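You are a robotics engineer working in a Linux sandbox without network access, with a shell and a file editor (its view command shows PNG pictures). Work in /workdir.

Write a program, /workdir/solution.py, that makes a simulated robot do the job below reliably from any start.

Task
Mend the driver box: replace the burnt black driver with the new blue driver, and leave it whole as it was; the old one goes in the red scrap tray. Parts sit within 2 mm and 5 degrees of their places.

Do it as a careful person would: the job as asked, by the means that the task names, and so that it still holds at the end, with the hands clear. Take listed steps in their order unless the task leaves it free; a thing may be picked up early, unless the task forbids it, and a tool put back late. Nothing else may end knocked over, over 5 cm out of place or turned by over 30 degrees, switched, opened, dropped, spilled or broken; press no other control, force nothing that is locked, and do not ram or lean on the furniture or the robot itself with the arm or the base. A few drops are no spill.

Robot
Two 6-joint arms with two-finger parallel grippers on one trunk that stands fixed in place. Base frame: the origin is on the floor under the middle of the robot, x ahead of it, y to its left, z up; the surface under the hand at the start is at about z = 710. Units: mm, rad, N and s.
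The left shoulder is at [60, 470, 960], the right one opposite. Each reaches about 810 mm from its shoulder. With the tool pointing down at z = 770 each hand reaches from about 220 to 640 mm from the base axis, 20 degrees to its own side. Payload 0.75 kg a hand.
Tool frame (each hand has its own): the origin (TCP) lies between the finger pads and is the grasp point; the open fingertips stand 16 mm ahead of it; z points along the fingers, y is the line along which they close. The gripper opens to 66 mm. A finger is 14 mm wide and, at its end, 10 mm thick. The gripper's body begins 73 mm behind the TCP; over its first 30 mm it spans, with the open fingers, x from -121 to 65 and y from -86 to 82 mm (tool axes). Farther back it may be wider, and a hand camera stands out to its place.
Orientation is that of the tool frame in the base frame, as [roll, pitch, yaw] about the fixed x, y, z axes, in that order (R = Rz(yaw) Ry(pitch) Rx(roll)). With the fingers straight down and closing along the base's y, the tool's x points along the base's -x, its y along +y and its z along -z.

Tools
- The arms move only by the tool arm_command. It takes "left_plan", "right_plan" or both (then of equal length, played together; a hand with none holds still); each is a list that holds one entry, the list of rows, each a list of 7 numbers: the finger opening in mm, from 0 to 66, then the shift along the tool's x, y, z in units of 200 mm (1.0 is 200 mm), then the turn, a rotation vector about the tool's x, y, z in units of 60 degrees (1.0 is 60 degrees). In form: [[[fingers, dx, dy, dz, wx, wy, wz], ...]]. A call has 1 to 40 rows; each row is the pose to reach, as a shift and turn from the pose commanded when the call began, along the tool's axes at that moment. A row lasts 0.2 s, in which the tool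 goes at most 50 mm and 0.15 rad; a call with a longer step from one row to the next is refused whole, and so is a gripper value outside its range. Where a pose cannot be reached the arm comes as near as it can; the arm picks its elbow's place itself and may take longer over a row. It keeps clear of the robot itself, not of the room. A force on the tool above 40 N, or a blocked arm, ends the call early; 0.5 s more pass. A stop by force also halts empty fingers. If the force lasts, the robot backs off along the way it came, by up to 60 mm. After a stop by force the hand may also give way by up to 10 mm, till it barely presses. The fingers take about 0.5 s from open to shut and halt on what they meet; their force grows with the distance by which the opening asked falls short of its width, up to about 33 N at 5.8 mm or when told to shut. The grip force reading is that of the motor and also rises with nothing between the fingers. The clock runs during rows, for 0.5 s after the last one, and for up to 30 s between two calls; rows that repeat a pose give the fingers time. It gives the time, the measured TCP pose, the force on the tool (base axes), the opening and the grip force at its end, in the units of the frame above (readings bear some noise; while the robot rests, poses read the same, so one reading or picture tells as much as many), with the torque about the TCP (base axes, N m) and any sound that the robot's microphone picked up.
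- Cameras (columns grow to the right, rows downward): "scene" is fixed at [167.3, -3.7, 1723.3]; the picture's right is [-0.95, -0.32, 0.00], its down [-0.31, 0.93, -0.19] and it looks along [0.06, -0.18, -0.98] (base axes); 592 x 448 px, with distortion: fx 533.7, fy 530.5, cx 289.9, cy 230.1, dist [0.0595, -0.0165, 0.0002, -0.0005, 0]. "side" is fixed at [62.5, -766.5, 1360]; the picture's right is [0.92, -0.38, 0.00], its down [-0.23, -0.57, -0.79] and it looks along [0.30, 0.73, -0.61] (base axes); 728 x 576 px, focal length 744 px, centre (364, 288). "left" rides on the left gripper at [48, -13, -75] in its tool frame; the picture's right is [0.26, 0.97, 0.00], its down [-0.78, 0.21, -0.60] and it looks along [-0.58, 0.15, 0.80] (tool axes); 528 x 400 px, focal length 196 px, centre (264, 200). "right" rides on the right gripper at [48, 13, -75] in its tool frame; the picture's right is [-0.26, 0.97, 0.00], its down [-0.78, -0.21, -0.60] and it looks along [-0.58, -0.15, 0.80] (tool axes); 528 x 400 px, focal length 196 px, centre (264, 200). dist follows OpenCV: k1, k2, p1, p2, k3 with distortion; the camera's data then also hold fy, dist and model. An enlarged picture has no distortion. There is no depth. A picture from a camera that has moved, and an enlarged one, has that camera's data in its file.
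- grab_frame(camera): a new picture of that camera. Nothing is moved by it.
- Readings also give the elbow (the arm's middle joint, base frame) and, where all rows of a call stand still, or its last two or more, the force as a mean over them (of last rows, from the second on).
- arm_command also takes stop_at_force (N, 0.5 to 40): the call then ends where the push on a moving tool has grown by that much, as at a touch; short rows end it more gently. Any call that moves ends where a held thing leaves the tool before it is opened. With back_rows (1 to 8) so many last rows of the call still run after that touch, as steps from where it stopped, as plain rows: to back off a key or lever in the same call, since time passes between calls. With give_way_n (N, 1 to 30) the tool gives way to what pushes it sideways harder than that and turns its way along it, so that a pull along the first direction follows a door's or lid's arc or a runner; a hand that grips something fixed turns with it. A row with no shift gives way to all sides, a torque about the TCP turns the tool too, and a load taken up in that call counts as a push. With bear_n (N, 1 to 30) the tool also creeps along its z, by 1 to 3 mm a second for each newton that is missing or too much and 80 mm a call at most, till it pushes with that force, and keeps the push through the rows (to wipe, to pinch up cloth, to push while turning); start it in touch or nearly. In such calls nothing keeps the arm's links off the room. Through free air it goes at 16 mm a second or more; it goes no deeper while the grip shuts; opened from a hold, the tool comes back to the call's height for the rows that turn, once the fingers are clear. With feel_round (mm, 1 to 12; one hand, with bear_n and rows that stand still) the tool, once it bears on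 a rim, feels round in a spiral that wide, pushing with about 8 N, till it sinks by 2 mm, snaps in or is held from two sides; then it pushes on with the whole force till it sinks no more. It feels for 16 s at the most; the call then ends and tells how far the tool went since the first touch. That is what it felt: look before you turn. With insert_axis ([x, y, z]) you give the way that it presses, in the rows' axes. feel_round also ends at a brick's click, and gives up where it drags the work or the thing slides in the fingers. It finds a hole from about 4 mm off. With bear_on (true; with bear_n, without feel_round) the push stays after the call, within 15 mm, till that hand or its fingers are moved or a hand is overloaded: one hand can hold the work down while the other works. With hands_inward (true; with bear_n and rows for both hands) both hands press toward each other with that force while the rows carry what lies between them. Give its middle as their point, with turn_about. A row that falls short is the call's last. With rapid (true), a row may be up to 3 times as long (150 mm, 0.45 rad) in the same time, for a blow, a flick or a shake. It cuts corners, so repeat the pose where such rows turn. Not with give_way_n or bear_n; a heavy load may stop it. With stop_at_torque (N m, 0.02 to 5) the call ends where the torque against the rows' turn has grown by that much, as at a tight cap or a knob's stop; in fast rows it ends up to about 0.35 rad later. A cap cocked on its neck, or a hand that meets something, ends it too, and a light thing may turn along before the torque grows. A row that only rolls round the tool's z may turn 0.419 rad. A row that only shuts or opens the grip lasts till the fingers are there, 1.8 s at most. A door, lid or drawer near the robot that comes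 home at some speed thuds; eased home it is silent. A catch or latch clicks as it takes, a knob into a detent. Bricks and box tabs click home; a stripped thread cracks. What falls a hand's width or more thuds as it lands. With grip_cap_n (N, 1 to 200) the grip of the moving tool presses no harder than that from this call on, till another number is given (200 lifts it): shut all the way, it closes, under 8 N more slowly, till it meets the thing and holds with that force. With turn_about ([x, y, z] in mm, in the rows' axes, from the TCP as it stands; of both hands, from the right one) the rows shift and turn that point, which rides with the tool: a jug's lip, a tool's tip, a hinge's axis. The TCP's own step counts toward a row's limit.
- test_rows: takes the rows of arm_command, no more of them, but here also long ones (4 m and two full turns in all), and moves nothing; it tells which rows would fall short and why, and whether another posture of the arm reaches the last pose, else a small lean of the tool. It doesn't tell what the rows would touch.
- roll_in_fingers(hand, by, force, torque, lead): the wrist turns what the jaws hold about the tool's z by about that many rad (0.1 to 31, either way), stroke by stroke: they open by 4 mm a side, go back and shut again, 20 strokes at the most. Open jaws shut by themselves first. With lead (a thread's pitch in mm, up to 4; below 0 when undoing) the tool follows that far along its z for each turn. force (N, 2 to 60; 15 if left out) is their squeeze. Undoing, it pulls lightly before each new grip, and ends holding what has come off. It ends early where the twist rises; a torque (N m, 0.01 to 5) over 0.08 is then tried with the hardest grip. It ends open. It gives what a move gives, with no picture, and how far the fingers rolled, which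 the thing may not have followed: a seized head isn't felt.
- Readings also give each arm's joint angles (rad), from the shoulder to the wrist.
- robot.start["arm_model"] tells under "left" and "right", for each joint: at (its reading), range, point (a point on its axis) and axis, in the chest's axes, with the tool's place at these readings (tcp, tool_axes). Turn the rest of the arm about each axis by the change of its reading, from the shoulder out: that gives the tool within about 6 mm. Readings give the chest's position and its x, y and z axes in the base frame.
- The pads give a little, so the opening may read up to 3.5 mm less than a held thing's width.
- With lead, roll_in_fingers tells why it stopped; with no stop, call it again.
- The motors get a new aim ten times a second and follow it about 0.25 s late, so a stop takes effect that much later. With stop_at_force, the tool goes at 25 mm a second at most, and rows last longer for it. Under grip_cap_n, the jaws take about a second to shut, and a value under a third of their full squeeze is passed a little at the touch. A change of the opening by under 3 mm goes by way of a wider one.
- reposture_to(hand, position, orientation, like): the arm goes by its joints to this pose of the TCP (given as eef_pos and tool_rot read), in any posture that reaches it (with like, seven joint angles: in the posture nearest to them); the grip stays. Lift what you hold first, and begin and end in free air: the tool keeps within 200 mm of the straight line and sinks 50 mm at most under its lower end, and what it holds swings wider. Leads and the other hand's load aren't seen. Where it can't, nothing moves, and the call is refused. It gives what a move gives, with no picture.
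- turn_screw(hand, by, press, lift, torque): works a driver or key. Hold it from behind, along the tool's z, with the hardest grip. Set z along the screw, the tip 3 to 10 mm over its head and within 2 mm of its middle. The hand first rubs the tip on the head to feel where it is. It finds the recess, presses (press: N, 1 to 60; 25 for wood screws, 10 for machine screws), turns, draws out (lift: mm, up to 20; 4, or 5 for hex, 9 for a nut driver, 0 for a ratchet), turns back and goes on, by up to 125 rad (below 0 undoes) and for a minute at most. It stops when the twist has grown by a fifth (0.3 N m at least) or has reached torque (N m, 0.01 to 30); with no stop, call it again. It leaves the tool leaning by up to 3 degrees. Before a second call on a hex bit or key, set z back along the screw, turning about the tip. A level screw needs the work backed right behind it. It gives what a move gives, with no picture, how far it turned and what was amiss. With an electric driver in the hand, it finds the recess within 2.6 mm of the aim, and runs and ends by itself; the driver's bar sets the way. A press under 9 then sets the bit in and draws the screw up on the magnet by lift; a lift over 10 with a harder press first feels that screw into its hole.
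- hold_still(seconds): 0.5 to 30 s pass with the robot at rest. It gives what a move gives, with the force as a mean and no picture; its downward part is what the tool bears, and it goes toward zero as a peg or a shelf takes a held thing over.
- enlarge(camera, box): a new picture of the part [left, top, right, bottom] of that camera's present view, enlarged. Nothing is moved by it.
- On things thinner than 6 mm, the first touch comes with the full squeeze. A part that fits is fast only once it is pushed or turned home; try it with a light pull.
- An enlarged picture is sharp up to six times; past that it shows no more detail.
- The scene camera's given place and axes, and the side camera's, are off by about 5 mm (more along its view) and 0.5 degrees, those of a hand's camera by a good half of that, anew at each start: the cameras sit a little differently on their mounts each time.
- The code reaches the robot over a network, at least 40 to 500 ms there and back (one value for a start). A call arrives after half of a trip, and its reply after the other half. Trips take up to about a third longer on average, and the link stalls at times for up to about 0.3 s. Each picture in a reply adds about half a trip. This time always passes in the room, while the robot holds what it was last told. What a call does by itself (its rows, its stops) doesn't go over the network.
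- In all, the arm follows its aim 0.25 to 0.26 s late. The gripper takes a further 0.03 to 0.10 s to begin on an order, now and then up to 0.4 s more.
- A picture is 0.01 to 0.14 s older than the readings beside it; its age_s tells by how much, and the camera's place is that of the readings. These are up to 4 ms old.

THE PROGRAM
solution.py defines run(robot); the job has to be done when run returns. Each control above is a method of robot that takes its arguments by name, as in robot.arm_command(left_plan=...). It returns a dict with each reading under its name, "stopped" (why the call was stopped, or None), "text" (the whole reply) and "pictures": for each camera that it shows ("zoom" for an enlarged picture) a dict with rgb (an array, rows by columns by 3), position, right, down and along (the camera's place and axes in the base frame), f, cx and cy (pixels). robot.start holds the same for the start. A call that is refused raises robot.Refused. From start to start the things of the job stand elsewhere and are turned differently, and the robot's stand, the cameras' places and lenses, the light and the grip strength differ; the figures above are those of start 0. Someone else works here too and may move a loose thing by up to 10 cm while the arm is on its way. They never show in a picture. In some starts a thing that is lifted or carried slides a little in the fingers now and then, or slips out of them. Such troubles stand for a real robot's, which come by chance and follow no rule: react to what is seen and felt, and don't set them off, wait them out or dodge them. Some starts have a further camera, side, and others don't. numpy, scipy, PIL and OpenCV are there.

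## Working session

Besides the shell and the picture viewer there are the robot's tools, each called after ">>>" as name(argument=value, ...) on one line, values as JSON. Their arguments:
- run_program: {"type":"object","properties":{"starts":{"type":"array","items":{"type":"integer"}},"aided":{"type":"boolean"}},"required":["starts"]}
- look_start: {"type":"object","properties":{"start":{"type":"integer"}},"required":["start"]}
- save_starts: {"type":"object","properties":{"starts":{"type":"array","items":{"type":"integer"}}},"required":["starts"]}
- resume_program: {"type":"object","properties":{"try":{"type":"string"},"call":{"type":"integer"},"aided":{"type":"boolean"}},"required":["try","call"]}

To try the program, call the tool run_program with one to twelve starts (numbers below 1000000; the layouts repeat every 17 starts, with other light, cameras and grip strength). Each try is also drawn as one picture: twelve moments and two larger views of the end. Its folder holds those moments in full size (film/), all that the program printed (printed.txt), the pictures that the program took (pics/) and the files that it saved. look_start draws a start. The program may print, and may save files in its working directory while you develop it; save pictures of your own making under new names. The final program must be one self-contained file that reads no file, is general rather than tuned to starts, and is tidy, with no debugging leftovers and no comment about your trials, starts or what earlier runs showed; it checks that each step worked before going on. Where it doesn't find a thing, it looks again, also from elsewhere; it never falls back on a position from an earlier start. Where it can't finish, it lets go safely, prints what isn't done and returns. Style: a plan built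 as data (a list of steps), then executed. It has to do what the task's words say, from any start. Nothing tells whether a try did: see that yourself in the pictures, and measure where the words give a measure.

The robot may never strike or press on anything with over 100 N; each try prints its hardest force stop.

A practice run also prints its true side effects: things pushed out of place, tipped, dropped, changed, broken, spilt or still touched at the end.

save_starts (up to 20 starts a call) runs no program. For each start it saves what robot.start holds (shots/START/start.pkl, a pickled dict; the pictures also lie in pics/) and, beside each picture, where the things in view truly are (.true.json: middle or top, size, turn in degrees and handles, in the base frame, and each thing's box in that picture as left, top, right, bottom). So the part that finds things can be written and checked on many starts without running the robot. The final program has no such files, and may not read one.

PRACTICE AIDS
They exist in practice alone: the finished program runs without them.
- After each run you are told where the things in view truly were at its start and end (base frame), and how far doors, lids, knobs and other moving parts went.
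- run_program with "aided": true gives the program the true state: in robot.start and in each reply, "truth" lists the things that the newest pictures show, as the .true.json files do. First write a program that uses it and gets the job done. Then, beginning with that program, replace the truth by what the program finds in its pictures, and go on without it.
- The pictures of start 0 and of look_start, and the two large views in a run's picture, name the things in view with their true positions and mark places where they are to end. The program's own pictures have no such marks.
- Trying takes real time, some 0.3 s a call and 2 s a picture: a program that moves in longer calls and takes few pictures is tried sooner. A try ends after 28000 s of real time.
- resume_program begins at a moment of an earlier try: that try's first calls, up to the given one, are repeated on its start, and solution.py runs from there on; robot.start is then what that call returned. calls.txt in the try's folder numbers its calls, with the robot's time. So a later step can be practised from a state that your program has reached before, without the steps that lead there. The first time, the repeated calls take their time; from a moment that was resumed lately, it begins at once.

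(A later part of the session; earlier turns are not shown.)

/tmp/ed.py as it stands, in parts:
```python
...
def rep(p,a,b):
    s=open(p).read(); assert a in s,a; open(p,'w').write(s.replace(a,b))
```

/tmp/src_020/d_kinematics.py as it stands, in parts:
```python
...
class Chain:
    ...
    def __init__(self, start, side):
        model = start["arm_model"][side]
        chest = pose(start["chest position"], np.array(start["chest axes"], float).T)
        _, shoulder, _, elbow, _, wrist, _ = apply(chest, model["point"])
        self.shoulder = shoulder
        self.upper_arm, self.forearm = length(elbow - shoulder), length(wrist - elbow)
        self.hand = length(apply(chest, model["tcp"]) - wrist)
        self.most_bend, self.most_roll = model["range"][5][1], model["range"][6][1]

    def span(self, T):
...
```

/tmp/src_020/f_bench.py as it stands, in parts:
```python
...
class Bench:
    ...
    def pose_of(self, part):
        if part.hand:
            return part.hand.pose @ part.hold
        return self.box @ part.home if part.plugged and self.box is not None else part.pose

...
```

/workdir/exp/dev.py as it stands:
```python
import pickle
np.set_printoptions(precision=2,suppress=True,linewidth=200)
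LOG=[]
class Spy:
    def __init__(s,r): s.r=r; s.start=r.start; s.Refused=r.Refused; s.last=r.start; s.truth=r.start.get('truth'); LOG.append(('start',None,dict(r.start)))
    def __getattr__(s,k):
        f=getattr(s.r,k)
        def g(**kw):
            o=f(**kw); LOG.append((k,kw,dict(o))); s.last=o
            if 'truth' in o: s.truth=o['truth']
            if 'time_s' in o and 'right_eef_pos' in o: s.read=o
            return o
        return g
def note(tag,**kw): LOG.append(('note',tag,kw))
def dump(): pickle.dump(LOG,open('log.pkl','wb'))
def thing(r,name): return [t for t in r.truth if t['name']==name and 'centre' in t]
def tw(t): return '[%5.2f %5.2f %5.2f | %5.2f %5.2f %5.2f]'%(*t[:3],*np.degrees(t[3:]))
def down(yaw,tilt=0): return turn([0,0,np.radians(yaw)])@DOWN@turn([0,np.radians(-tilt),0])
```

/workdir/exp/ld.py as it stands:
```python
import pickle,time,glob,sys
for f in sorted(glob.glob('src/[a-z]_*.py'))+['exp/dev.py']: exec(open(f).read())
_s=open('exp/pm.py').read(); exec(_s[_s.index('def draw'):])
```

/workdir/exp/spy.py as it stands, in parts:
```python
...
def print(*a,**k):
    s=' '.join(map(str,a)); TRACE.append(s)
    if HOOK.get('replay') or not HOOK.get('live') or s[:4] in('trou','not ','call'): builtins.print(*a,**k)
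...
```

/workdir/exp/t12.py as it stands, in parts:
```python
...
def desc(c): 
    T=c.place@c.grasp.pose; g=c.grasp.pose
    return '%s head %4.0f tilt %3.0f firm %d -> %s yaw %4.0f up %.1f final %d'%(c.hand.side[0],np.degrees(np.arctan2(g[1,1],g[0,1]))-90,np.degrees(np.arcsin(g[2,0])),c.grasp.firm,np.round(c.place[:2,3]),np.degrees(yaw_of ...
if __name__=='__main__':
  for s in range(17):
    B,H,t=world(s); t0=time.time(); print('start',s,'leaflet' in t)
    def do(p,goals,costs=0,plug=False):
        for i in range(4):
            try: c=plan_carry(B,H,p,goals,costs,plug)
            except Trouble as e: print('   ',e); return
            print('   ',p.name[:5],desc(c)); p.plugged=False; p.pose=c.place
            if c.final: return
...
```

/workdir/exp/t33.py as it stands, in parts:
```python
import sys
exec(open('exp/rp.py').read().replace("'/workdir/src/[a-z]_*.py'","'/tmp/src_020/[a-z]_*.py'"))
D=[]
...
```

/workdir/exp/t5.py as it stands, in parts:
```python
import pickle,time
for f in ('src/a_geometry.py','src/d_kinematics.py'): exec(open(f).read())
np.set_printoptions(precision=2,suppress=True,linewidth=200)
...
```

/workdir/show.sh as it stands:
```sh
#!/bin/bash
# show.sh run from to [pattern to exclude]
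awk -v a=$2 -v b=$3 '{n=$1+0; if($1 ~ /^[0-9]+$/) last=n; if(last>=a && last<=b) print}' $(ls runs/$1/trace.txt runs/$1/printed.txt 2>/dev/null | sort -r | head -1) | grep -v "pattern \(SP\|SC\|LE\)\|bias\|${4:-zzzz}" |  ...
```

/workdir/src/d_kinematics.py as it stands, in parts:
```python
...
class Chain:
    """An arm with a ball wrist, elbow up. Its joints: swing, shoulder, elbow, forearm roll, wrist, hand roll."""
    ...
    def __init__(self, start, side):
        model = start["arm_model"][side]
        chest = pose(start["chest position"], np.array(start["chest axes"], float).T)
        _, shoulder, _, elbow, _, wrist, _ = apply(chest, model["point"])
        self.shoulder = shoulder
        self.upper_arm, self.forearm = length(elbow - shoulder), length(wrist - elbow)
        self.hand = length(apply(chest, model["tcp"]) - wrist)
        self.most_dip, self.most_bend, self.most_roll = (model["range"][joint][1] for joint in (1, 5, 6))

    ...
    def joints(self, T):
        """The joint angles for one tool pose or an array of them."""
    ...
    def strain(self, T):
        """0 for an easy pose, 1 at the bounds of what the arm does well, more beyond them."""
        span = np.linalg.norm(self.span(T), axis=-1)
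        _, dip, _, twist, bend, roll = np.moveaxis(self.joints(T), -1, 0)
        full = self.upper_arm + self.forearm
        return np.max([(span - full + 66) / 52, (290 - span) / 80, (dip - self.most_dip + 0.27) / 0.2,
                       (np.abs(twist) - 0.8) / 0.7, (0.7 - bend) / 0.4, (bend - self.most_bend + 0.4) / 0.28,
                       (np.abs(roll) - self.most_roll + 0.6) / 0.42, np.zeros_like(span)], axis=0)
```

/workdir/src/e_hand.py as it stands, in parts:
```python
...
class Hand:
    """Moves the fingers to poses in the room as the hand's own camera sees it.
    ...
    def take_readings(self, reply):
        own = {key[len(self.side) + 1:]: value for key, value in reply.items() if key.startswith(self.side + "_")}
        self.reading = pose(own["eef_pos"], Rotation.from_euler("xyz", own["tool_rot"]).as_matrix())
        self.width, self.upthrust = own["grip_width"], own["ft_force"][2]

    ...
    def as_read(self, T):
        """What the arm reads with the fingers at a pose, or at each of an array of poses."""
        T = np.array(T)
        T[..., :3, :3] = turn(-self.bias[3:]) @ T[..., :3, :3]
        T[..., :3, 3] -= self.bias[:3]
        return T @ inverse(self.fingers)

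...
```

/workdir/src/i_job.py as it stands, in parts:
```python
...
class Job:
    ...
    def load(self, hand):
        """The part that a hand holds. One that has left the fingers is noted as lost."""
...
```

```bash
cd /workdir; for s in 105 107 109 110 111; do grep -h "heard\|seated\|trouble" runs/021_start$s/trace.txt | tr -s ' ' | cut -c1-70| tr '\n' ';'; echo; done; ./show.sh 021_start108 62 240 "driver fits\|box fit\|table spots\|pattern\|fingers l\|fingers r" | cut -c1-150
```

```text
 [33] ['heard: pop'] None; [63] ['heard: pop'] None; [96] ['heard: snap'] None; 100 287.8 seated fit 0.87 174 [0.1 0.0 -0.2 | -0.1 0.0 0.1]; [121] ['heard: snap'] None;
 [27] ['heard: pop'] None; [52] ['heard: pop'] None; [105] ['heard: snap'] None; 109 297.2 seated fit 0.86 275 [-0.2 0.2 0.0 | 0.1 -0.4 0.1]; [129] ['heard: snap'] None;
 [28] ['heard: pop'] None; [52] ['heard: pop'] None; [96] ['heard: snap'] None; 100 260.7 seated fit 0.70 109 [0.2 -0.1 0.5 | -0.1 0.6 -0.1]; [120] ['heard: snap'] None;
 [28] ['heard: pop'] None; [49] ['heard: pop'] None; [78] ['heard: snap'] None; 82 214.7 seated fit 0.79 165 [0.3 -0.1 0.8 | -0.3 -0.7 0.5]; [99] ['heard: snap'] None;
 [29] ['heard: pop'] None; [57] ['heard: pop'] None; [104] ['heard: snap'] None; 108 287.1 seated fit 0.75 126 [-0.3 -0.1 0.3 | -0.4 1.3 -0.2]; [128] ['heard: snap'] None;
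   63 170.4 move r 1 (408 -150 793 y-31 t145) miss [0.1 0.8 1.1 | 0.0 -0.1 -0.2] w 23.9 Fz -4.0
   64 170.4 loose burnt driver right True (412 -153 714 y-30 t0) [([406.0, -159.0, 726.0], -31.0, 0)]
done: put the burnt driver in the scrap tray
   64 170.4 carry new driver left grasp (-0 -10 3 y90 t60) firm False to (523 174 721 y-30 t100) False
   65 181.9 move r 23 (300 -340 1020 y-130 t155) miss [-2.5 -0.5 5.6 | 1.0 -1.0 0.1] w 23.9 Fz 1.0
   66 188.0 move l 24 (543 246 789 y-178 t160) miss [-3.1 -0.3 -10.1 | 0.8 0.8 -0.0] w 35.7 Fz 1.2
   69 188.0 loose new driver left True (578 191 721 y-89 t100) [([587.0, 187.0, 718.0], 91.0, 100)]
   69 188.0 carry new driver left grasp (-0 -10 3 y90 t60) firm False to (523 174 721 y-30 t100) False
   70 199.7 move l 9 (583 191 789 y-179 t160) miss [0.5 0.5 0.5 | -0.2 0.0 0.1] w 35.7 Fz 1.2
   71 199.7 loose new driver left True (576 191 721 y-89 t100) [([587.0, 187.0, 718.0], 91.0, 100)]
   72 202.5 move l 1 (581 192 753 y-179 t160) miss [0.6 0.3 -0.4 | 0.0 0.3 -0.1] w 35.7 Fz 2.6
   73 202.5 loose new driver left True (575 192 721 y-89 t100) [([587.0, 187.0, 718.0], 91.0, 100)]
   74 205.6 move l 1 (580 192 729 y-179 t160) miss [0.1 -0.6 0.2 | 0.0 -0.1 0.1] w 35.7 Fz 1.1
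   75 206.6 move l 1 (580 191 730 y-179 t160) miss [-0.5 0.0 -0.8 | -0.0 0.1 -0.1] w 35.7 Fz -0.8
   77 209.9 move l 1 (580 192 769 y-179 t160) miss [-3.5 1.8 -8.3 | 0.5 1.1 -0.2] w 22.9 Fz -3.0
   78 209.9 hold True [-0.4 -2.0 3.4 | -2.0 0.8 -1.0]
   78 209.9 carry new driver left grasp (1 -8 -0 y90 t58) firm False to (325 55 721 y150 t100) False
   79 223.4 move l 13 (324 54 768 y60 t158) miss [1.1 1.8 -0.2 | 0.2 -0.4 -0.3] w 22.9 Fz 2.3
   80 223.4 hold True [0.8 -3.5 1.5 | -4.2 -1.3 0.2]
   81 225.7 move l 1 (324 52 738 y59 t156) miss [1.4 -0.7 0.4 | -0.1 -0.3 0.1] w 22.9 Fz 2.0
   82 227.5 move l 1 (324 52 722 y59 t156) miss [1.1 -1.7 6.3 | -0.7 -0.2 -0.1] w 22.9 Fz 11.1
   83 228.5 move l 1 (325 50 729 y59 t155) miss [-0.0 -0.3 0.1 | 0.2 0.2 0.3] w 22.9 Fz 3.4
   85 231.9 move l 1 (326 50 774 y59 t155) miss [-3.0 2.4 -4.7 | 0.8 0.8 -0.3] w 35.6 Fz -2.9
   86 231.9 loose new driver left True (327 51 721 y149 t100) [([314.0, 35.0, 718.0], -31.0, 100)]
   86 231.9 carry new driver left grasp (1 -13 25 y-90 t120) firm False to (529 184 710 y150 t0) False
   87 241.4 move l 15 (312 29 789 y59 t140) miss [-1.4 -0.1 -3.4 | 0.6 0.6 0.1] w 27.7 Fz 2.5
   88 241.4 loose new driver left True (328 47 721 y149 t100) [([314.0, 35.0, 718.0], -31.0, 100)]
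   89 243.9 move l 1 (313 24 753 y59 t140) miss [2.0 -0.1 2.8 | -0.6 -0.6 -0.3] w 27.7 Fz 2.1
   90 243.9 loose new driver left True (329 47 721 y149 t100) [([314.0, 35.0, 718.0], -31.0, 100)]
trouble: the left arm stopped: cannot reach that far
   93 247.8 move l 1 (315 25 750 y60 t140) miss [-2.0 2.9 -3.5 | 0.6 0.6 0.2] w 27.7 Fz 0.4
   95 251.3 move l 1 (313 28 782 y59 t140) miss [-4.8 7.1 -14.8 | 1.6 1.3 -0.1] w 36.1 Fz -3.8
   96 259.7 move l 29 (300 340 1020 y130 t155) miss [-3.8 1.7 -2.5 | -0.5 0.5 0.0] w 36.1 Fz 2.2
   97 259.7 loose new driver scene True (325 50 721 y150 t100) [([314.0, 35.0, 718.0], -31.0, 100)]
   99 267.4 move l 22 (379 44 941 y180 t160) miss [-4.5 -2.7 -9.3 | 0.8 0.4 -0.1] w 65.9 Fz -1.4
  101 273.5 move l 22 (300 340 1020 y130 t155) miss [0.9 1.2 5.3 | -0.2 -1.2 0.1] w 65.9 Fz 2.4
  102 279.4 move r 23 (354 21 917 y-165 t150) miss [-2.8 1.9 -12.9 | -1.4 -0.3 -0.1] w 65.8 Fz -0.2
  103 279.4 carry new driver left grasp (1 -13 25 y-90 t120) firm False to (563 184 710 y180 t0) False
  104 295.8 move r 23 (300 -340 1020 y-130 t155) miss [-0.2 0.5 6.9 | 1.4 -1.8 -0.1] w 65.8 Fz 1.4
  105 303.4 move l 31 (310 28 789 y60 t140) miss [-3.5 1.7 -7.0 | 0.4 0.1 0.1] w 27.6 Fz 3.3
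  106 303.4 loose new driver left True (328 44 721 y150 t100) [([314.0, 35.0, 718.0], -31.0, 100)]
trouble: the left arm stopped: cannot reach that far
  109 307.4 move l 1 (310 28 763 y60 t140) miss [-0.1 -1.1 1.0 | -0.0 0.2 -0.0] w 27.6 Fz 0.9
  111 310.7 move l 1 (310 27 800 y60 t140) miss [-1.1 3.1 -10.9 | 1.5 0.6 -0.2] w 35.8 Fz -3.2
  112 318.4 move l 32 (300 340 1020 y130 t155) miss [2.3 1.0 5.7 | -0.0 -0.6 -0.5] w 35.8 Fz 2.1
  113 318.4 loose new driver scene True (325 50 721 y150 t100) [([314.0, 35.0, 718.0], -31.0, 100)]
  115 325.7 move l 22 (378 44 941 y180 t160) miss [-2.8 -1.1 -5.9 | 0.6 0.3 0.1] w 66.1 Fz -0.7
  117 331.7 move l 22 (300 340 1020 y130 t155) miss [1.1 0.8 2.8 | 0.1 -0.8 -0.2] w 66.1 Fz 0.8
  118 337.6 move r 23 (354 21 917 y-165 t150) miss [-1.5 0.5 -10.7 | -1.5 -0.4 -0.6] w 65.8 Fz 0.3
  119 337.6 carry new driver left grasp (1 -13 25 y90 t120) firm False to (563 137 721 y0 t100) False
  120 349.4 move r 23 (300 -340 1020 y-130 t155) miss [0.2 0.4 5.3 | 1.5 -1.9 -0.1] w 65.8 Fz 1.7
  121 356.8 move l 31 (310 28 789 y-120 t140) miss [-1.9 -0.8 -6.4 | -0.2 0.1 0.0] w 28.3 Fz 1.6
  122 356.8 loose new driver left True (324 48 721 y149 t100) [([314.0, 35.0, 718.0], -31.0, 100)]
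  123 359.1 move l 1 (309 25 753 y-121 t140) miss [0.7 -1.8 2.7 | -0.5 -0.4 -0.2] w 28.3 Fz 1.4
  124 359.1 loose new driver left True (324 48 721 y149 t100) [([314.0, 35.0, 718.0], -31.0, 100)]
trouble: the left arm stopped: cannot reach that far
  127 363.7 move l 1 (309 27 733 y-121 t141) miss [-1.0 1.9 -1.1 | 0.5 0.3 0.1] w 28.3 Fz -1.6
  129 366.9 move l 1 (308 29 767 y-121 t140) miss [-2.5 5.3 -10.2 | 1.7 0.7 -0.0] w 36.1 Fz -3.8
  130 374.8 move l 31 (300 340 1020 y130 t155) miss [-1.6 2.0 2.3 | 0.2 -0.2 -0.5] w 36.1 Fz 2.8
  131 374.8 loose new driver scene True (321 56 721 y159 t100) [([312.0, 40.0, 718.0], -22.0, 100)]
  133 382.3 move l 22 (379 44 941 y180 t160) miss [-2.2 0.7 -6.1 | 0.6 0.4 0.1] w 65.9 Fz -1.0
  135 388.4 move l 22 (300 340 1020 y130 t155) miss [2.4 -0.1 3.6 | 0.2 -0.6 -0.0] w 65.9 Fz 2.4
  136 394.2 move r 23 (354 21 917 y-165 t150) miss [-1.9 0.6 -10.2 | -1.7 -0.4 0.0] w 65.8 Fz -0.6
  137 394.2 carry new driver left grasp (-0 -10 3 y90 t60) firm False to (312 -15 721 y-150 t100) False
  138 408.2 move r 23 (300 -340 1020 y-130 t155) miss [-1.0 0.7 4.9 | 1.3 -1.3 -0.3] w 65.8 Fz 1.5
  139 413.9 move l 22 (319 51 789 y69 t160) miss [-1.5 1.0 -2.9 | 0.2 0.1 -0.1] w 35.8 Fz 1.5
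  140 413.9 loose new driver left True (324 56 721 y158 t100) [([312.0, 40.0, 718.0], -22.0, 100)]
  141 416.2 move l 1 (322 51 753 y68 t160) miss [1.5 0.0 0.2 | -0.1 -0.0 0.2] w 35.8 Fz 2.5
  142 416.2 loose new driver left True (324 55 721 y158 t100) [([312.0, 40.0, 718.0], -22.0, 100)]
  143 419.0 move l 1 (322 51 729 y68 t160) miss [0.4 0.2 0.5 | -0.0 0.3 0.2] w 35.8 Fz 1.9
  144 420.0 move l 1 (322 51 730 y68 t160) miss [-0.1 -0.2 -0.1 | 0.0 0.0 0.0] w 35.8 Fz 0.8
  146 423.3 move l 1 (322 51 769 y68 t160) miss [-3.6 3.3 -9.3 | 1.0 0.9 -0.1] w 22.8 Fz -3.4
  147 423.3 hold True [0.0 -0.7 -0.5 | 0.6 -1.0 -0.3]
  147 423.3 carry new driver left grasp (0 -9 4 y92 t61) firm False to (312 -15 721 y-150 t100) False
  148 430.2 move l 9 (315 -20 768 y119 t160) miss [-1.2 0.1 -0.8 | 0.0 0.1 0.1] w 22.8 Fz 1.6
  149 430.2 hold False [0.0 -0.7 -0.5 | 0.6 -1.0 -0.3]
  150 434.4 move l 1 (315 -20 740 y119 t160) miss [0.0 1.2 -1.1 | 0.1 -0.1 -0.3] w 22.8 Fz 1.5
  151 435.9 move l 1 (315 -20 724 y119 t160) miss [1.1 -0.4 2.2 | -0.1 -0.2 0.2] w 22.8 Fz 4.9
  152 437.1 move l 1 (315 -20 719 y119 t160) miss [2.0 -2.3 7.0 | -0.4 -0.4 0.3] w 22.8 Fz 9.6
  153 438.1 move l 1 (317 -22 726 y119 t160) miss [0.1 -0.4 -0.0 | -0.1 -0.1 -0.0] w 22.8 Fz 2.6
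  155 441.4 move l 1 (317 -23 771 y119 t160) miss [-2.3 3.3 -11.1 | 1.2 0.6 -0.0] w 35.8 Fz -3.3
  156 441.4 loose new driver left True (314 -19 721 y-149 t100) [([313.0, -37.0, 718.0], 31.0, 100)]
  156 441.4 carry new driver right grasp (1 -13 25 y90 t120) firm False to (528 -84 721 y180 t100) False
  157 451.3 move l 24 (300 340 1020 y130 t155) miss [-0.3 0.8 2.8 | -0.2 -0.3 0.1] w 35.8 Fz 0.7
  158 457.3 move r 24 (327 -43 789 y-59 t140) miss [-6.5 -2.6 -10.4 | -1.5 1.1 0.9] w 28.2 Fz 1.8
  159 457.3 loose new driver right True (293 -26 721 y-146 t100) [([313.0, -37.0, 718.0], 31.0, 100)]
  159 457.3 carry new driver right grasp (1 -13 25 y90 t120) firm False to (528 -84 721 y180 t100) False
  160 462.5 move r 4 (307 -48 789 y-56 t140) miss [1.8 1.8 2.4 | 0.5 -0.3 0.2] w 28.2 Fz 1.8
  161 462.5 loose new driver right True (293 -25 721 y-145 t100) [([313.0, -37.0, 718.0], 31.0, 100)]
  162 465.1 move r 1 (308 -47 753 y-55 t140) miss [2.2 0.8 1.5 | 0.3 -0.3 -0.2] w 28.2 Fz 2.7
  163 465.1 loose new driver right True (294 -26 721 y-145 t100) [([313.0, -37.0, 718.0], 31.0, 100)]
  164 468.0 move r 1 (308 -48 729 y-55 t140) miss [0.7 0.7 -0.2 | -0.1 -0.3 0.0] w 28.2 Fz 2.9
  165 469.0 move r 1 (309 -47 729 y-55 t141) miss [-0.1 -0.2 0.0 | -0.1 0.2 -0.1] w 28.2 Fz 0.7
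  168 473.9 move r 1 (309 -47 774 y-55 t141) miss [-1.5 -0.5 -4.4 | -0.5 0.5 0.2] w 27.7 Fz -3.8
trouble: the fingers shut to 23 mm, which is not on the new driver
  169 474.9 move r 1 (308 -48 770 y-55 t141) miss [-0.4 -1.3 -0.6 | -0.3 0.1 -0.1] w 27.7 Fz -0.4
  171 477.9 move r 1 (307 -49 804 y-56 t141) miss [-1.9 -1.1 -4.0 | -0.4 0.5 -0.0] w 36.0 Fz -3.2
  172 483.7 move r 23 (300 -340 1020 y-130 t155) miss [-1.0 -0.6 1.8 | 0.6 -0.2 -0.1] w 36.0 Fz -0.9
  175 483.7 loose new driver scene True (312 -22 721 y-149 t100) [([313.0, -37.0, 718.0], 31.0, 100)]
  177 493.1 move l 22 (379 44 941 y180 t160) miss [-1.6 -0.4 -3.9 | 0.4 0.3 -0.1] w 65.7 Fz -0.9
  179 499.0 move l 22 (300 340 1020 y130 t155) miss [1.3 0.1 2.6 | 0.0 -0.8 0.1] w 65.7 Fz 1.9
  180 504.9 move r 23 (354 21 917 y-165 t150) miss [-2.0 2.1 -5.0 | -0.3 -0.4 -0.1] w 65.9 Fz -0.1
  182 504.9 carry new driver right grasp (1 -13 25 y90 t120) firm False to (528 -84 721 y180 t100) False
  183 518.1 move r 16 (325 -45 789 y-59 t140) miss [0.6 1.0 3.3 | 0.6 -0.2 0.1] w 27.8 Fz 2.3
  184 518.1 loose new driver right True (293 -25 721 y-146 t100) [([313.0, -37.0, 718.0], 31.0, 100)]
  184 518.1 carry new driver right grasp (1 -13 25 y90 t120) firm False to (528 -84 721 y180 t100) False
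  185 523.5 move r 4 (307 -47 789 y-56 t140) miss [1.2 -0.0 -0.7 | -0.0 0.0 0.0] w 27.8 Fz 1.8
  186 523.5 loose new driver right True (293 -24 721 y-145 t100) [([313.0, -37.0, 718.0], 31.0, 100)]
  187 525.9 move r 1 (308 -47 753 y-55 t140) miss [1.0 -1.1 0.3 | -0.3 -0.2 -0.0] w 27.8 Fz 1.9
  188 525.9 loose new driver right True (293 -25 721 y-145 t100) [([313.0, -37.0, 718.0], 31.0, 100)]
  189 528.6 move r 1 (308 -47 729 y-55 t140) miss [-0.8 0.2 -1.4 | -0.2 -0.1 0.1] w 27.8 Fz 1.9
  190 529.5 move r 1 (307 -47 728 y-55 t140) miss [-0.0 0.2 0.0 | -0.2 0.2 -0.3] w 27.8 Fz 0.5
  193 534.5 move r 1 (307 -46 773 y-55 t140) miss [-0.9 -0.3 -5.0 | -0.4 0.4 -0.1] w 27.9 Fz -3.4
trouble: the fingers shut to 23 mm, which is not on the new driver
  194 535.5 move r 1 (306 -46 768 y-56 t140) miss [-0.1 0.3 0.4 | 0.1 0.1 0.1] w 27.9 Fz 0.6
  196 538.6 move r 1 (306 -46 804 y-56 t141) miss [-1.2 -0.8 -5.0 | -0.7 0.7 0.1] w 35.6 Fz -4.0
  197 544.5 move r 23 (300 -340 1020 y-130 t155) miss [-1.9 -0.5 0.9 | 0.7 -0.0 -0.1] w 35.6 Fz 0.7
  200 544.5 loose new driver scene True (311 -22 721 y-148 t100) [([313.0, -37.0, 718.0], 31.0, 100)]
  202 554.0 move l 22 (379 44 941 y180 t160) miss [-0.1 0.9 -4.5 | 0.4 0.7 0.0] w 65.7 Fz -0.9
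  204 560.1 move l 22 (300 340 1020 y130 t155) miss [-0.4 1.1 1.2 | 0.0 -0.7 0.1] w 65.7 Fz 1.7
  205 565.9 move r 23 (354 21 917 y-165 t150) miss [-3.5 1.9 -4.0 | -0.4 -0.6 0.1] w 65.7 Fz 0.0
  207 565.9 carry new driver right grasp (-0 -10 3 y90 t60) firm False to (359 -71 721 y30 t100) False
  208 580.2 move r 9 (314 -27 789 y122 t160) miss [1.0 2.2 0.8 | 0.5 -0.1 -0.0] w 35.9 Fz 2.3
  209 580.2 loose new driver right True (314 -25 721 y-149 t100) [([313.0, -37.0, 718.0], 31.0, 100)]
  210 582.2 move r 1 (317 -30 753 y121 t160) miss [0.0 1.0 1.0 | 0.1 0.3 0.4] w 35.9 Fz 1.5
  211 582.2 loose new driver right True (315 -25 721 y-148 t100) [([313.0, -37.0, 718.0], 31.0, 100)]
  212 585.1 move r 1 (317 -30 729 y122 t160) miss [0.3 -0.4 -0.7 | -0.1 -0.1 -0.1] w 35.9 Fz 2.7
  213 586.0 move r 1 (318 -30 729 y122 t160) miss [0.0 -0.3 -0.0 | -0.2 0.0 -0.0] w 35.9 Fz 0.6
  215 589.4 move r 1 (317 -30 769 y122 t160) miss [-2.2 -4.7 -8.4 | -1.3 0.7 -0.0] w 23.0 Fz -3.1
  216 589.4 hold False [0.0 0.0 0.0 | 0.0 0.0 0.0]
  216 589.4 carry new driver right grasp (-0 -10 3 y90 t60) firm False to (359 -71 721 y30 t100) False
  218 604.4 move r 19 (357 -67 769 y-60 t160) miss [0.1 0.5 -0.1 | 0.1 0.4 0.0] w 23.0 Fz 2.3
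  219 604.4 hold True [-0.1 -0.6 -0.6 | -0.1 0.7 -0.2]
  220 606.4 move r 1 (357 -66 741 y-60 t160) miss [0.2 -1.7 0.0 | -0.2 -0.2 -0.1] w 23.0 Fz 3.3
  221 608.2 move r 1 (357 -66 725 y-60 t160) miss [0.4 -0.5 0.4 | -0.2 -0.2 -0.3] w 23.0 Fz 2.3
  222 609.4 move r 1 (357 -66 720 y-60 t160) miss [0.7 1.2 3.3 | 0.4 -0.2 0.0] w 23.0 Fz 5.9
  223 610.4 move r 1 (357 -65 723 y-59 t159) miss [-0.0 0.3 -0.0 | 0.1 0.1 -0.0] w 23.0 Fz 0.9
  225 613.7 move r 1 (357 -65 768 y-59 t159) miss [-2.5 -2.0 -7.4 | -0.8 0.6 0.3] w 35.7 Fz -3.8
  226 613.7 loose new driver right True (360 -70 721 y29 t100) [([362.0, -60.0, 718.0], 206.0, 100)]
  226 613.7 carry new driver right grasp (1 -13 25 y90 t120) firm False to (528 -84 721 y180 t100) False
  227 626.1 move r 19 (348 -46 789 y119 t140) miss [-0.5 0.7 -0.7 | 0.1 0.0 0.1] w 27.9 Fz 1.8
  228 626.1 loose new driver right True (378 -68 733 y26 t101) [([362.0, -60.0, 718.0], 206.0, 100)]
trouble: no hand can carry the new driver from where it is
  229 628.1 move r 1 (348 -45 789 y119 t140) miss [0.2 0.2 -0.3 | -0.0 0.0 0.0] w 27.9 Fz 0.0
  231 631.2 move r 1 (348 -45 823 y119 t140) miss [-1.4 -3.1 -10.3 | -1.4 0.5 -0.0] w 35.7 Fz -2.9
  232 638.7 move r 31 (300 -340 1020 y-130 t155) miss [-2.5 -0.2 -0.7 | 0.5 -0.1 0.0] w 35.7 Fz 1.7
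  234 645.5 move l 22 (379 44 941 y180 t160) miss [-2.3 0.1 -4.6 | 0.5 0.2 0.1] w 65.7 Fz -0.8
  236 651.6 move l 22 (300 340 1020 y130 t155) miss [1.7 -0.3 4.0 | -0.3 -0.5 -0.1] w 65.7 Fz 1.1
  237 657.4 move r 23 (354 21 917 y-165 t150) miss [0.6 1.0 -2.3 | -0.6 -0.5 -0.3] w 65.8 Fz -0.2
trouble: no hand can carry the new driver from where it is
  240 670.4 move r 23 (300 -340 1020 y-130 t155) miss [-0.7 -0.7 0.8 | 0.8 -0.5 -0.3] w 65.8 Fz 1.7
not done: plug the new driver in; put the hood back; move the hands clear
calls 240 pics 83 robot time 670.4 real 1062 cpu 197
```

```bash
cd /workdir; python - <<'E'
import pickle,numpy as np
L=pickle.load(open('runs/021_start108/log.pkl','rb'))
for i,(k,a,o) in enumerate(L):
    if k=='arm_command' and 'reach' in o['text']: print(i,o['left_joint angles'],o['left_elbow'],o['left_eef_pos'],[l for l in o['text'].splitlines() if 'reach' in l])
E
```

```text
91 [1.244, 1.223, 0.0, 0.695, -0.508, 1.698, -0.798] [154.1, 185.7, 1006.1] [312.3, 25.9, 749.4] ['left hand out of reach, approached as far as the arm can: row 2 (row 2: joint 2 at its end (1 is at the shoulder); short by 5.0 mm and 0.017 rad)']
107 [1.246, 1.223, 0.0, 0.656, -0.503, 1.785, -0.827] [156.9, 183.4, 1007.1] [307.1, 30.0, 764.9] ['left hand out of reach, approached as far as the arm can: row 2 (row 2: joint 2 at its end (1 is at the shoulder); short by 6.0 mm and 0.0 rad)']
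125 [1.244, 1.222, 0.0, 0.754, -0.52, 1.663, 2.377] [159.2, 184.3, 1004.3] [311.3, 34.5, 737.3] ['left hand out of reach, approached as far as the arm can: row 6 (row 6: joint 2 at its end (1 is at the shoulder); short by 5.0 mm and 0.0 rad)']
```

View /workdir/runs/021_start108/film.png

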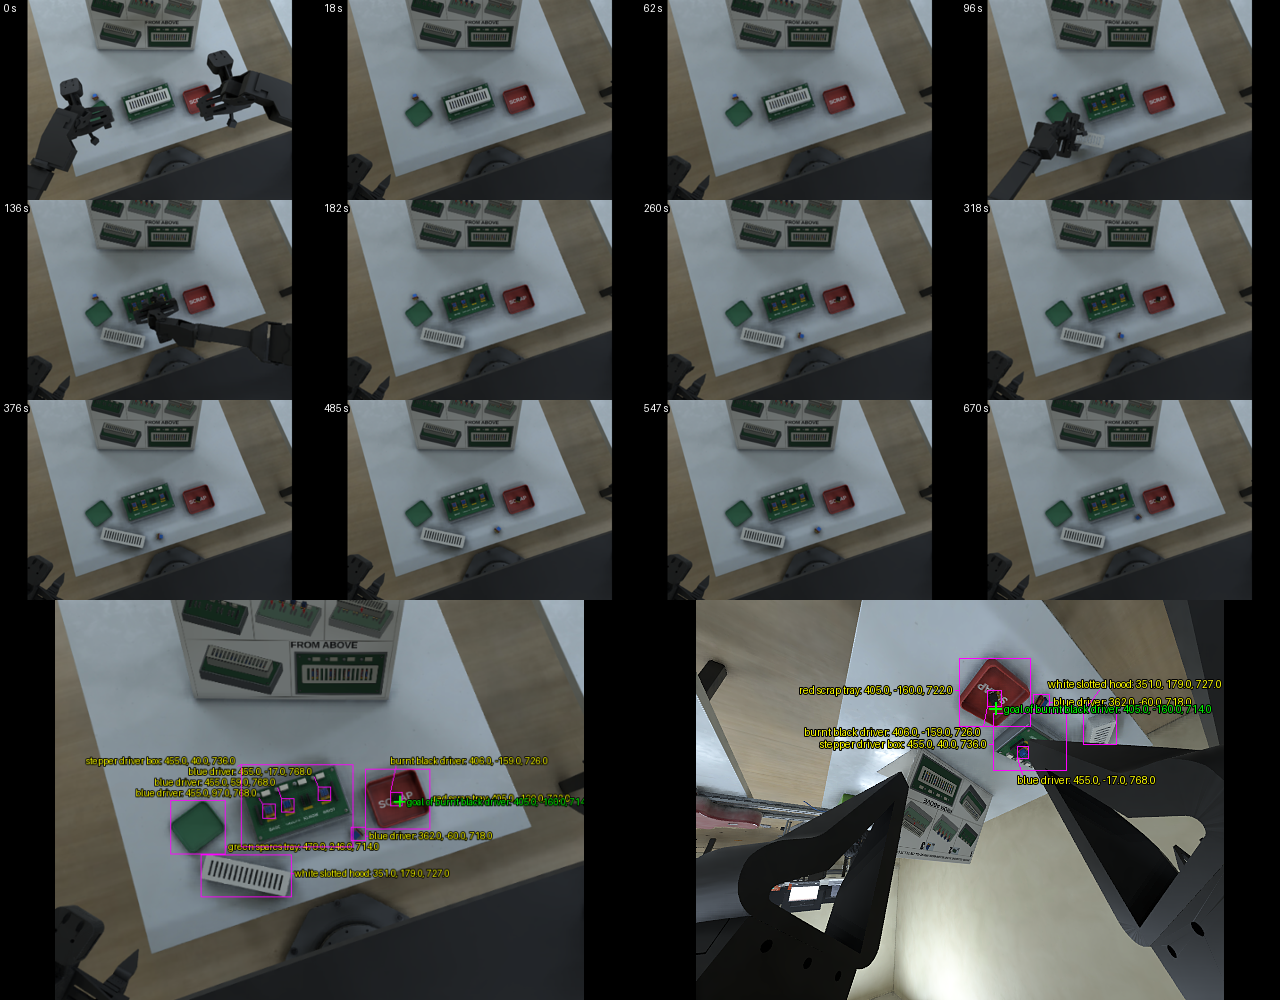

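```bash
cd /workdir; cat > /tmp/t.py <<'E'
exec(open('exp/ld.py').read())
np.set_printoptions(precision=3,suppress=True,linewidth=200)
L=pickle.load(open('runs/021_start108/log.pkl','rb'))
class R: start=L[0][2]
print(R.start['arm_model']['left']['at'])
for side in('left','right'):
  h=Hand(R,side); print(side,h.joints,R.start[side+'_joint angles'])
  for i in (33,54,91,107,125,164):
    if L[i][0]=='arm_command':
        h.take_readings(L[i][2]); q=np.delete(L[i][2][side+'_joint angles'],2); print(i,h.joints,q, h.joints-q)
E
python /tmp/t.py
```

```text
[0.62832, 0.22637, 0.0, 1.57027, -0.0014, 1.35822, 0.62622]
left [-0.628 -1.149  1.375  0.002  1.358 -0.627] [0.628, 0.227, 0.0, 1.571, -0.002, 1.358, 0.627]
33 [-0.637 -0.765  1.673 -0.412  0.703 -1.378] [0.637 0.611 1.869 0.412 0.702 1.377] [-1.274 -1.376 -0.196 -0.824  0.001 -2.755]
54 [-0.385 -1.92   2.063 -0.199  1.027  0.531] [ 0.386 -0.543  2.258  0.199  1.026 -0.531] [-0.771 -1.377 -0.195 -0.398  0.001  1.062]
91 [-1.244 -0.151  0.498  0.506  1.699  0.795] [ 1.244  1.223  0.695 -0.508  1.698 -0.798] [-2.488 -1.374 -0.197  1.014  0.001  1.593]
107 [-1.247 -0.153  0.463  0.502  1.784  0.825] [ 1.246  1.223  0.656 -0.503  1.785 -0.827] [-2.493 -1.376 -0.193  1.005 -0.001  1.652]
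125 [-1.245 -0.155  0.561  0.52   1.663 -2.38 ] [ 1.244  1.222  0.754 -0.52   1.663  2.377] [-2.489 -1.377 -0.193  1.04   0.    -4.757]
164 [-0.369 -1.896  2.055 -0.212  1.045  0.559] [ 0.368 -0.52   2.251  0.213  1.045 -0.562] [-0.737 -1.376 -0.196 -0.425 -0.     1.121]
right [ 0.901 -1.109  1.092 -0.001  1.6    0.9  ] [0.901, 0.265, 0.0, 1.29, -0.002, 1.599, 0.899]
33 [ 0.358 -1.931  2.067  0.188  1.021 -0.581] [ 0.358 -0.555  2.264  0.187  1.021 -0.581] [-0.    -1.376 -0.197  0.001 -0.    -0.   ]
54 [ 1.069 -0.325  0.703 -0.693  1.014 -1.77 ] [ 1.068  1.049  0.901 -0.695  1.012 -1.77 ] [ 0.001 -1.374 -0.198  0.002  0.002 -0.   ]
91 [ 0.342 -1.94   2.052  0.185  1.049 -0.596] [ 0.342 -0.565  2.248  0.185  1.049 -0.597] [-0.    -1.375 -0.196 -0.    -0.     0.001]
107 [ 0.346 -1.935  2.072  0.207  1.    -0.617] [ 0.346 -0.559  2.267  0.206  1.002 -0.618] [-0.    -1.376 -0.195  0.001 -0.002  0.001]
125 [ 0.344 -1.932  2.074  0.21   0.996 -0.622] [ 0.346 -0.557  2.272  0.208  0.995 -0.621] [-0.002 -1.375 -0.198  0.002  0.001 -0.001]
164 [ 0.781 -0.521  1.385  0.93   0.86  -2.069] [ 0.78   0.853  1.583  0.93   0.859 -2.072] [ 0.001 -1.374 -0.198 -0.     0.001  0.003]
```

```bash
cd /workdir; python - <<'E'
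exec(open('exp/ed.py').read())
p='src/d_kinematics.py'
rep(p,'''        self.most_dip, self.most_bend, self.most_roll = (model["range"][joint][1] for joint in (1, 5, 6))''',
'''        self.most_bend, self.most_roll = model["range"][5][1], model["range"][6][1]
        self.most_dip = np.arcsin((shoulder - elbow)[2] / self.upper_arm) + model["range"][1][1] - model["at"][1]''')
rep(p,'(dip - self.most_dip + 0.27) / 0.2','(dip - self.most_dip + 0.3) / 0.21')
E
cat > /tmp/t.py <<'E'
exec(open('exp/ld.py').read())
L=pickle.load(open('runs/021_start108/log.pkl','rb'))
print([Chain(L[0][2],s).most_dip for s in('left','right')])
E
python /tmp/t.py; python exp/t12.py | grep -v "s$"
```

```text
[np.float64(-0.15316646015874372), np.float64(-0.15300368822461197)]
start 0 True
    hood r head   90 tilt   0 firm 1 -> [ 430. -245.] yaw    0 up 1.0 final 1
    burnt r head    0 tilt  10 firm 1 -> [ 267. -245.] yaw    0 up 1.0 final 1
    new d l head    0 tilt -15 firm 1 -> [305. -79.] yaw    0 up 1.0 final 1
    hood r head   90 tilt   0 firm 1 -> [305. -60.] yaw    0 up 1.0 final 1
start 1 False
    hood r head  -90 tilt  10 firm 1 -> [ 535. -280.] yaw    0 up 1.0 final 1
    burnt r head -180 tilt   5 firm 1 -> [ 417. -245.] yaw    0 up 1.0 final 1
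    hood r head  -90 tilt  10 firm 1 -> [455. -60.] yaw    0 up 1.0 final 1
start 2 True
    hood l head  -90 tilt -10 firm 1 -> [465. 175.] yaw    0 up 1.0 final 1
    burnt r head -180 tilt  -5 firm 1 -> [ 317. -195.] yaw    0 up 1.0 final 1
    new d r head    0 tilt   0 firm 1 -> [355. -29.] yaw    0 up 1.0 final 1
    hood l head   90 tilt   5 firm 1 -> [355. -10.] yaw    0 up 1.0 final 1
start 3 True
    hood r head   90 tilt -10 firm 1 -> [ 430. -175.] yaw    0 up 1.0 final 1
    burnt r head    0 tilt   0 firm 1 -> [ 267. -145.] yaw    0 up 1.0 final 1
    new d l head -180 tilt -10 firm 1 -> [305.  21.] yaw    0 up 1.0 final 1
    hood r head   90 tilt -10 firm 1 -> [305.  40.] yaw    0 up 1.0 final 1
start 4 True
    hood r head   90 tilt   0 firm 1 -> [ 395. -175.] yaw  -30 up 1.0 final 1
    burnt r head    0 tilt   5 firm 1 -> [ 267. -195.] yaw    0 up 1.0 final 1
    new d l head -180 tilt   0 firm 1 -> [305. -29.] yaw    0 up 1.0 final 1
    hood r head   90 tilt   0 firm 1 -> [305. -10.] yaw    0 up 1.0 final 1
start 5 True
    hood r head  -90 tilt   0 firm 1 -> [ 500. -210.] yaw    0 up 1.0 final 1
    burnt r head    0 tilt   5 firm 1 -> [ 355. -245.] yaw    0 up 1.0 final 1
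    new d l head    0 tilt   5 firm 1 -> [290. -35.] yaw   60 up 1.0 final 0
    new d r head    0 tilt   5 firm 1 -> [405. -79.] yaw    0 up 1.0 final 1
    hood r head  -90 tilt   0 firm 1 -> [405. -60.] yaw    0 up 1.0 final 1
start 6 False
    hood l head   90 tilt  10 firm 1 -> [360. 175.] yaw    0 up 1.0 final 1
    burnt r head -180 tilt  30 firm 1 -> [ 405. -175.] yaw  -30 up 1.0 final 1
    hood l head   90 tilt  10 firm 1 -> [455.  40.] yaw    0 up 1.0 final 1
start 7 True
    hood r head  -90 tilt   0 firm 1 -> [ 465. -280.] yaw    0 up 1.0 final 1
    burnt r head    0 tilt   5 firm 1 -> [ 355. -245.] yaw    0 up 1.0 final 1
    hood r head  -90 tilt   0 firm 1 -> [405. -60.] yaw    0 up 1.0 final 1
start 8 True
    hood r head  -90 tilt  10 firm 1 -> [ 535. -280.] yaw    0 up 1.0 final 1
    burnt r head -180 tilt   5 firm 1 -> [ 417. -245.] yaw    0 up 1.0 final 1
    new d r head -180 tilt  25 firm 1 -> [455. -79.] yaw    0 up 1.0 final 1
    hood r head  -90 tilt  10 firm 1 -> [455. -60.] yaw    0 up 1.0 final 1
start 9 True
    hood r head  -90 tilt  10 firm 1 -> [ 535. -280.] yaw    0 up 1.0 final 1
    burnt r head -180 tilt   5 firm 1 -> [ 417. -245.] yaw    0 up 1.0 final 1
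    new d l head    0 tilt -15 firm 1 -> [360. -35.] yaw  -30 up 1.0 final 0
    new d r head -180 tilt   5 firm 1 -> [455. -79.] yaw    0 up 1.0 final 1
    hood r head  -90 tilt  10 firm 1 -> [455. -60.] yaw    0 up 1.0 final 1
start 10 True
    hood l head  -90 tilt   0 firm 1 -> [290. 105.] yaw    0 up 1.0 final 1
    burnt l head    0 tilt -25 firm 1 -> [343. -95.] yaw  -60 up 1.0 final 1
    new d l head -180 tilt   0 firm 1 -> [405.  71.] yaw    0 up 1.0 final 1
    hood l head  -90 tilt   0 firm 1 -> [405.  90.] yaw    0 up 1.0 final 1
start 11 True
    hood l head   90 tilt  25 firm 1 -> [500. 210.] yaw    0 up 1.0 final 1
    burnt r head -180 tilt  15 firm 1 -> [ 417. -195.] yaw  -30 up 1.0 final 1
    new d r head -180 tilt   5 firm 1 -> [455. -29.] yaw    0 up 1.0 final 1
    hood l head   90 tilt  20 firm 1 -> [455. -10.] yaw    0 up 1.0 final 1
start 12 True
    hood r head  -90 tilt  15 firm 1 -> [ 430. -175.] yaw    0 up 1.0 final 1
    burnt r head    0 tilt -15 firm 1 -> [ 305. -145.] yaw  -30 up 1.0 final 1
    new d l head -180 tilt   0 firm 1 -> [355.  21.] yaw    0 up 1.0 final 1
    hood r head  -90 tilt  10 firm 1 -> [355.  40.] yaw    0 up 1.0 final 1
start 13 False
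    hood r head  -90 tilt   0 firm 1 -> [ 535. -315.] yaw    0 up 1.0 final 1
    burnt r head    0 tilt   0 firm 1 -> [ 417. -295.] yaw    0 up 1.0 final 1
    hood r head  -90 tilt   0 firm 1 -> [ 455. -110.] yaw    0 up 1.0 final 1
start 14 True
    hood r head   90 tilt   0 firm 1 -> [ 500. -210.] yaw    0 up 1.0 final 1
    burnt r head    0 tilt   5 firm 1 -> [ 355. -245.] yaw    0 up 1.0 final 1
    new d l head    0 tilt   0 firm 1 -> [290.   0.] yaw  -30 up 1.0 final 0
    new d r head    0 tilt   0 firm 1 -> [405. -79.] yaw    0 up 1.0 final 1
    hood r head   90 tilt   0 firm 1 -> [405. -60.] yaw    0 up 1.0 final 1
start 15 True
    hood r head   90 tilt   0 firm 1 -> [ 430. -280.] yaw    0 up 1.0 final 1
    burnt r head    0 tilt   5 firm 1 -> [ 317. -245.] yaw    0 up 1.0 final 1
    new d l head    0 tilt -25 firm 1 -> [355. -79.] yaw    0 up 1.0 final 1
    hood r head   90 tilt   0 firm 1 -> [355. -60.] yaw    0 up 1.0 final 1
start 16 True
    hood r head   90 tilt   0 firm 1 -> [ 430. -175.] yaw    0 up 1.0 final 1
    burnt r head    0 tilt  10 firm 1 -> [ 267. -245.] yaw    0 up 1.0 final 1
    new d l head    0 tilt -15 firm 1 -> [305. -79.] yaw    0 up 1.0 final 1
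    hood r head   90 tilt   0 firm 1 -> [305. -60.] yaw    0 up 1.0 final 1
```

```bash
cd /workdir; python - <<'E'
exec(open('exp/ed.py').read())
p='src/d_kinematics.py'
rep(p,'(dip - self.most_dip + 0.3) / 0.21','(dip - self.most_dip + 0.25) / 0.22')
p='exp/t12.py'
rep(p,"for s in range(17):","import sys\n  for s in [int(a) for a in sys.argv[1:]] or range(17):")
rep(p,"print('   ',p.name[:5],desc(c));","print('   ',p.name[:5],desc(c),'| dip margins %.2f %.2f'%tuple(c.hand.chain.most_dip-c.hand.chain.joints(c.hand.as_read(T@c.grasp.pose))[1] for T in (B.pose_of(p),c.place)),'strain %.2f %.2f'%tuple(c.hand.chain.strain(c.hand.as_read(T@c.grasp.pose)) for T in (B.pose_of(p),c.place)));")
E
python exp/t12.py | grep  "start\|new"
```

```text
start 0 True
    new d l head    0 tilt -15 firm 1 -> [305. -79.] yaw    0 up 1.0 final 1 | dip margins 0.54 0.15 strain 0.00 0.83
start 1 False
    new d r head    0 tilt  20 firm 1 -> [360. -70.] yaw  150 up 1.0 final 0 | dip margins 0.08 0.38 strain 0.76 0.00
    new d r head -180 tilt   5 firm 1 -> [455. -79.] yaw    0 up 1.0 final 1 | dip margins 0.38 0.35 strain 0.00 0.04
start 2 True
    new d r head    0 tilt   0 firm 1 -> [355. -29.] yaw    0 up 1.0 final 1 | dip margins 0.12 0.38 strain 0.70 0.00
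start 3 True
    new d l head -180 tilt -10 firm 1 -> [305.  21.] yaw    0 up 1.0 final 1 | dip margins 0.52 0.39 strain 0.24 0.00
start 4 True
    new d l head -180 tilt   0 firm 1 -> [305. -29.] yaw    0 up 1.0 final 1 | dip margins 0.62 0.30 strain 0.09 0.29
start 5 True
    new d l head    0 tilt   5 firm 1 -> [290. -35.] yaw   60 up 1.0 final 0 | dip margins 0.32 0.26 strain 0.00 0.05
    new d r head    0 tilt   5 firm 1 -> [405. -79.] yaw    0 up 1.0 final 1 | dip margins 0.35 0.36 strain 0.00 0.00
start 6 False
    new d l head  -90 tilt -60 firm 0 -> [337.  35.] yaw  -90 up -0.2 final 0 | dip margins 0.41 0.19 strain 0.43 0.28
    new d l head   90 tilt  60 firm 0 -> [570. 128.] yaw  180 up -0.2 final 0 | dip margins 0.38 0.14 strain 0.36 0.50
    new d l head   90 tilt  45 firm 0 -> [535. 175.] yaw    0 up 1.0 final 0 | dip margins 0.08 0.26 strain 0.75 0.39
    new d l head -180 tilt  10 firm 1 -> [455.  21.] yaw    0 up 1.0 final 1 | dip margins 0.31 0.21 strain 0.04 0.64
start 7 True
    new d r head  -90 tilt  -5 firm 0 -> [290. -70.] yaw  180 up 1.0 final 0 | dip margins 0.09 0.52 strain 0.81 0.00
    new d r head -180 tilt   0 firm 1 -> [405. -79.] yaw    0 up 1.0 final 1 | dip margins 0.49 0.42 strain 0.00 0.00
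start 8 True
    new d r head -180 tilt  25 firm 1 -> [455. -79.] yaw    0 up 1.0 final 1 | dip margins 0.10 0.46 strain 0.67 0.00
start 9 True
    new d l head    0 tilt -10 firm 1 -> [360.   0.] yaw    0 up 1.0 final 0 | dip margins 0.28 0.26 strain 0.00 0.03
    new d r head -180 tilt   5 firm 1 -> [455. -79.] yaw    0 up 1.0 final 1 | dip margins 0.24 0.35 strain 0.14 0.04
start 10 True
    new d l head -180 tilt   0 firm 1 -> [405.  71.] yaw    0 up 1.0 final 1 | dip margins 0.40 0.40 strain 0.00 0.00
start 11 True
    new d r head    0 tilt -10 firm 1 -> [455. -29.] yaw    0 up 1.0 final 1 | dip margins 0.17 0.22 strain 0.50 0.62
start 12 True
    new d l head -180 tilt   0 firm 1 -> [355.  21.] yaw    0 up 1.0 final 1 | dip margins 0.35 0.37 strain 0.00 0.00
start 13 False
    new d l head -180 tilt -30 firm 1 -> [360. -70.] yaw  150 up 1.0 final 0 | dip margins 0.05 0.24 strain 0.92 0.19
    new d r head    0 tilt   0 firm 1 -> [ 455. -129.] yaw    0 up 1.0 final 1 | dip margins 0.40 0.40 strain 0.00 0.00
start 14 True
    new d l head    0 tilt  -5 firm 1 -> [290. -35.] yaw  -30 up 1.0 final 0 | dip margins 0.37 0.26 strain 0.00 0.09
    new d r head    0 tilt   0 firm 1 -> [405. -79.] yaw    0 up 1.0 final 1 | dip margins 0.42 0.41 strain 0.00 0.00
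start 15 True
    new d l head    0 tilt -25 firm 1 -> [355. -79.] yaw    0 up 1.0 final 1 | dip margins 0.43 0.10 strain 0.16 0.93
start 16 True
    new d l head    0 tilt -15 firm 1 -> [305. -79.] yaw    0 up 1.0 final 1 | dip margins 0.44 0.15 strain 0.00 0.83
```

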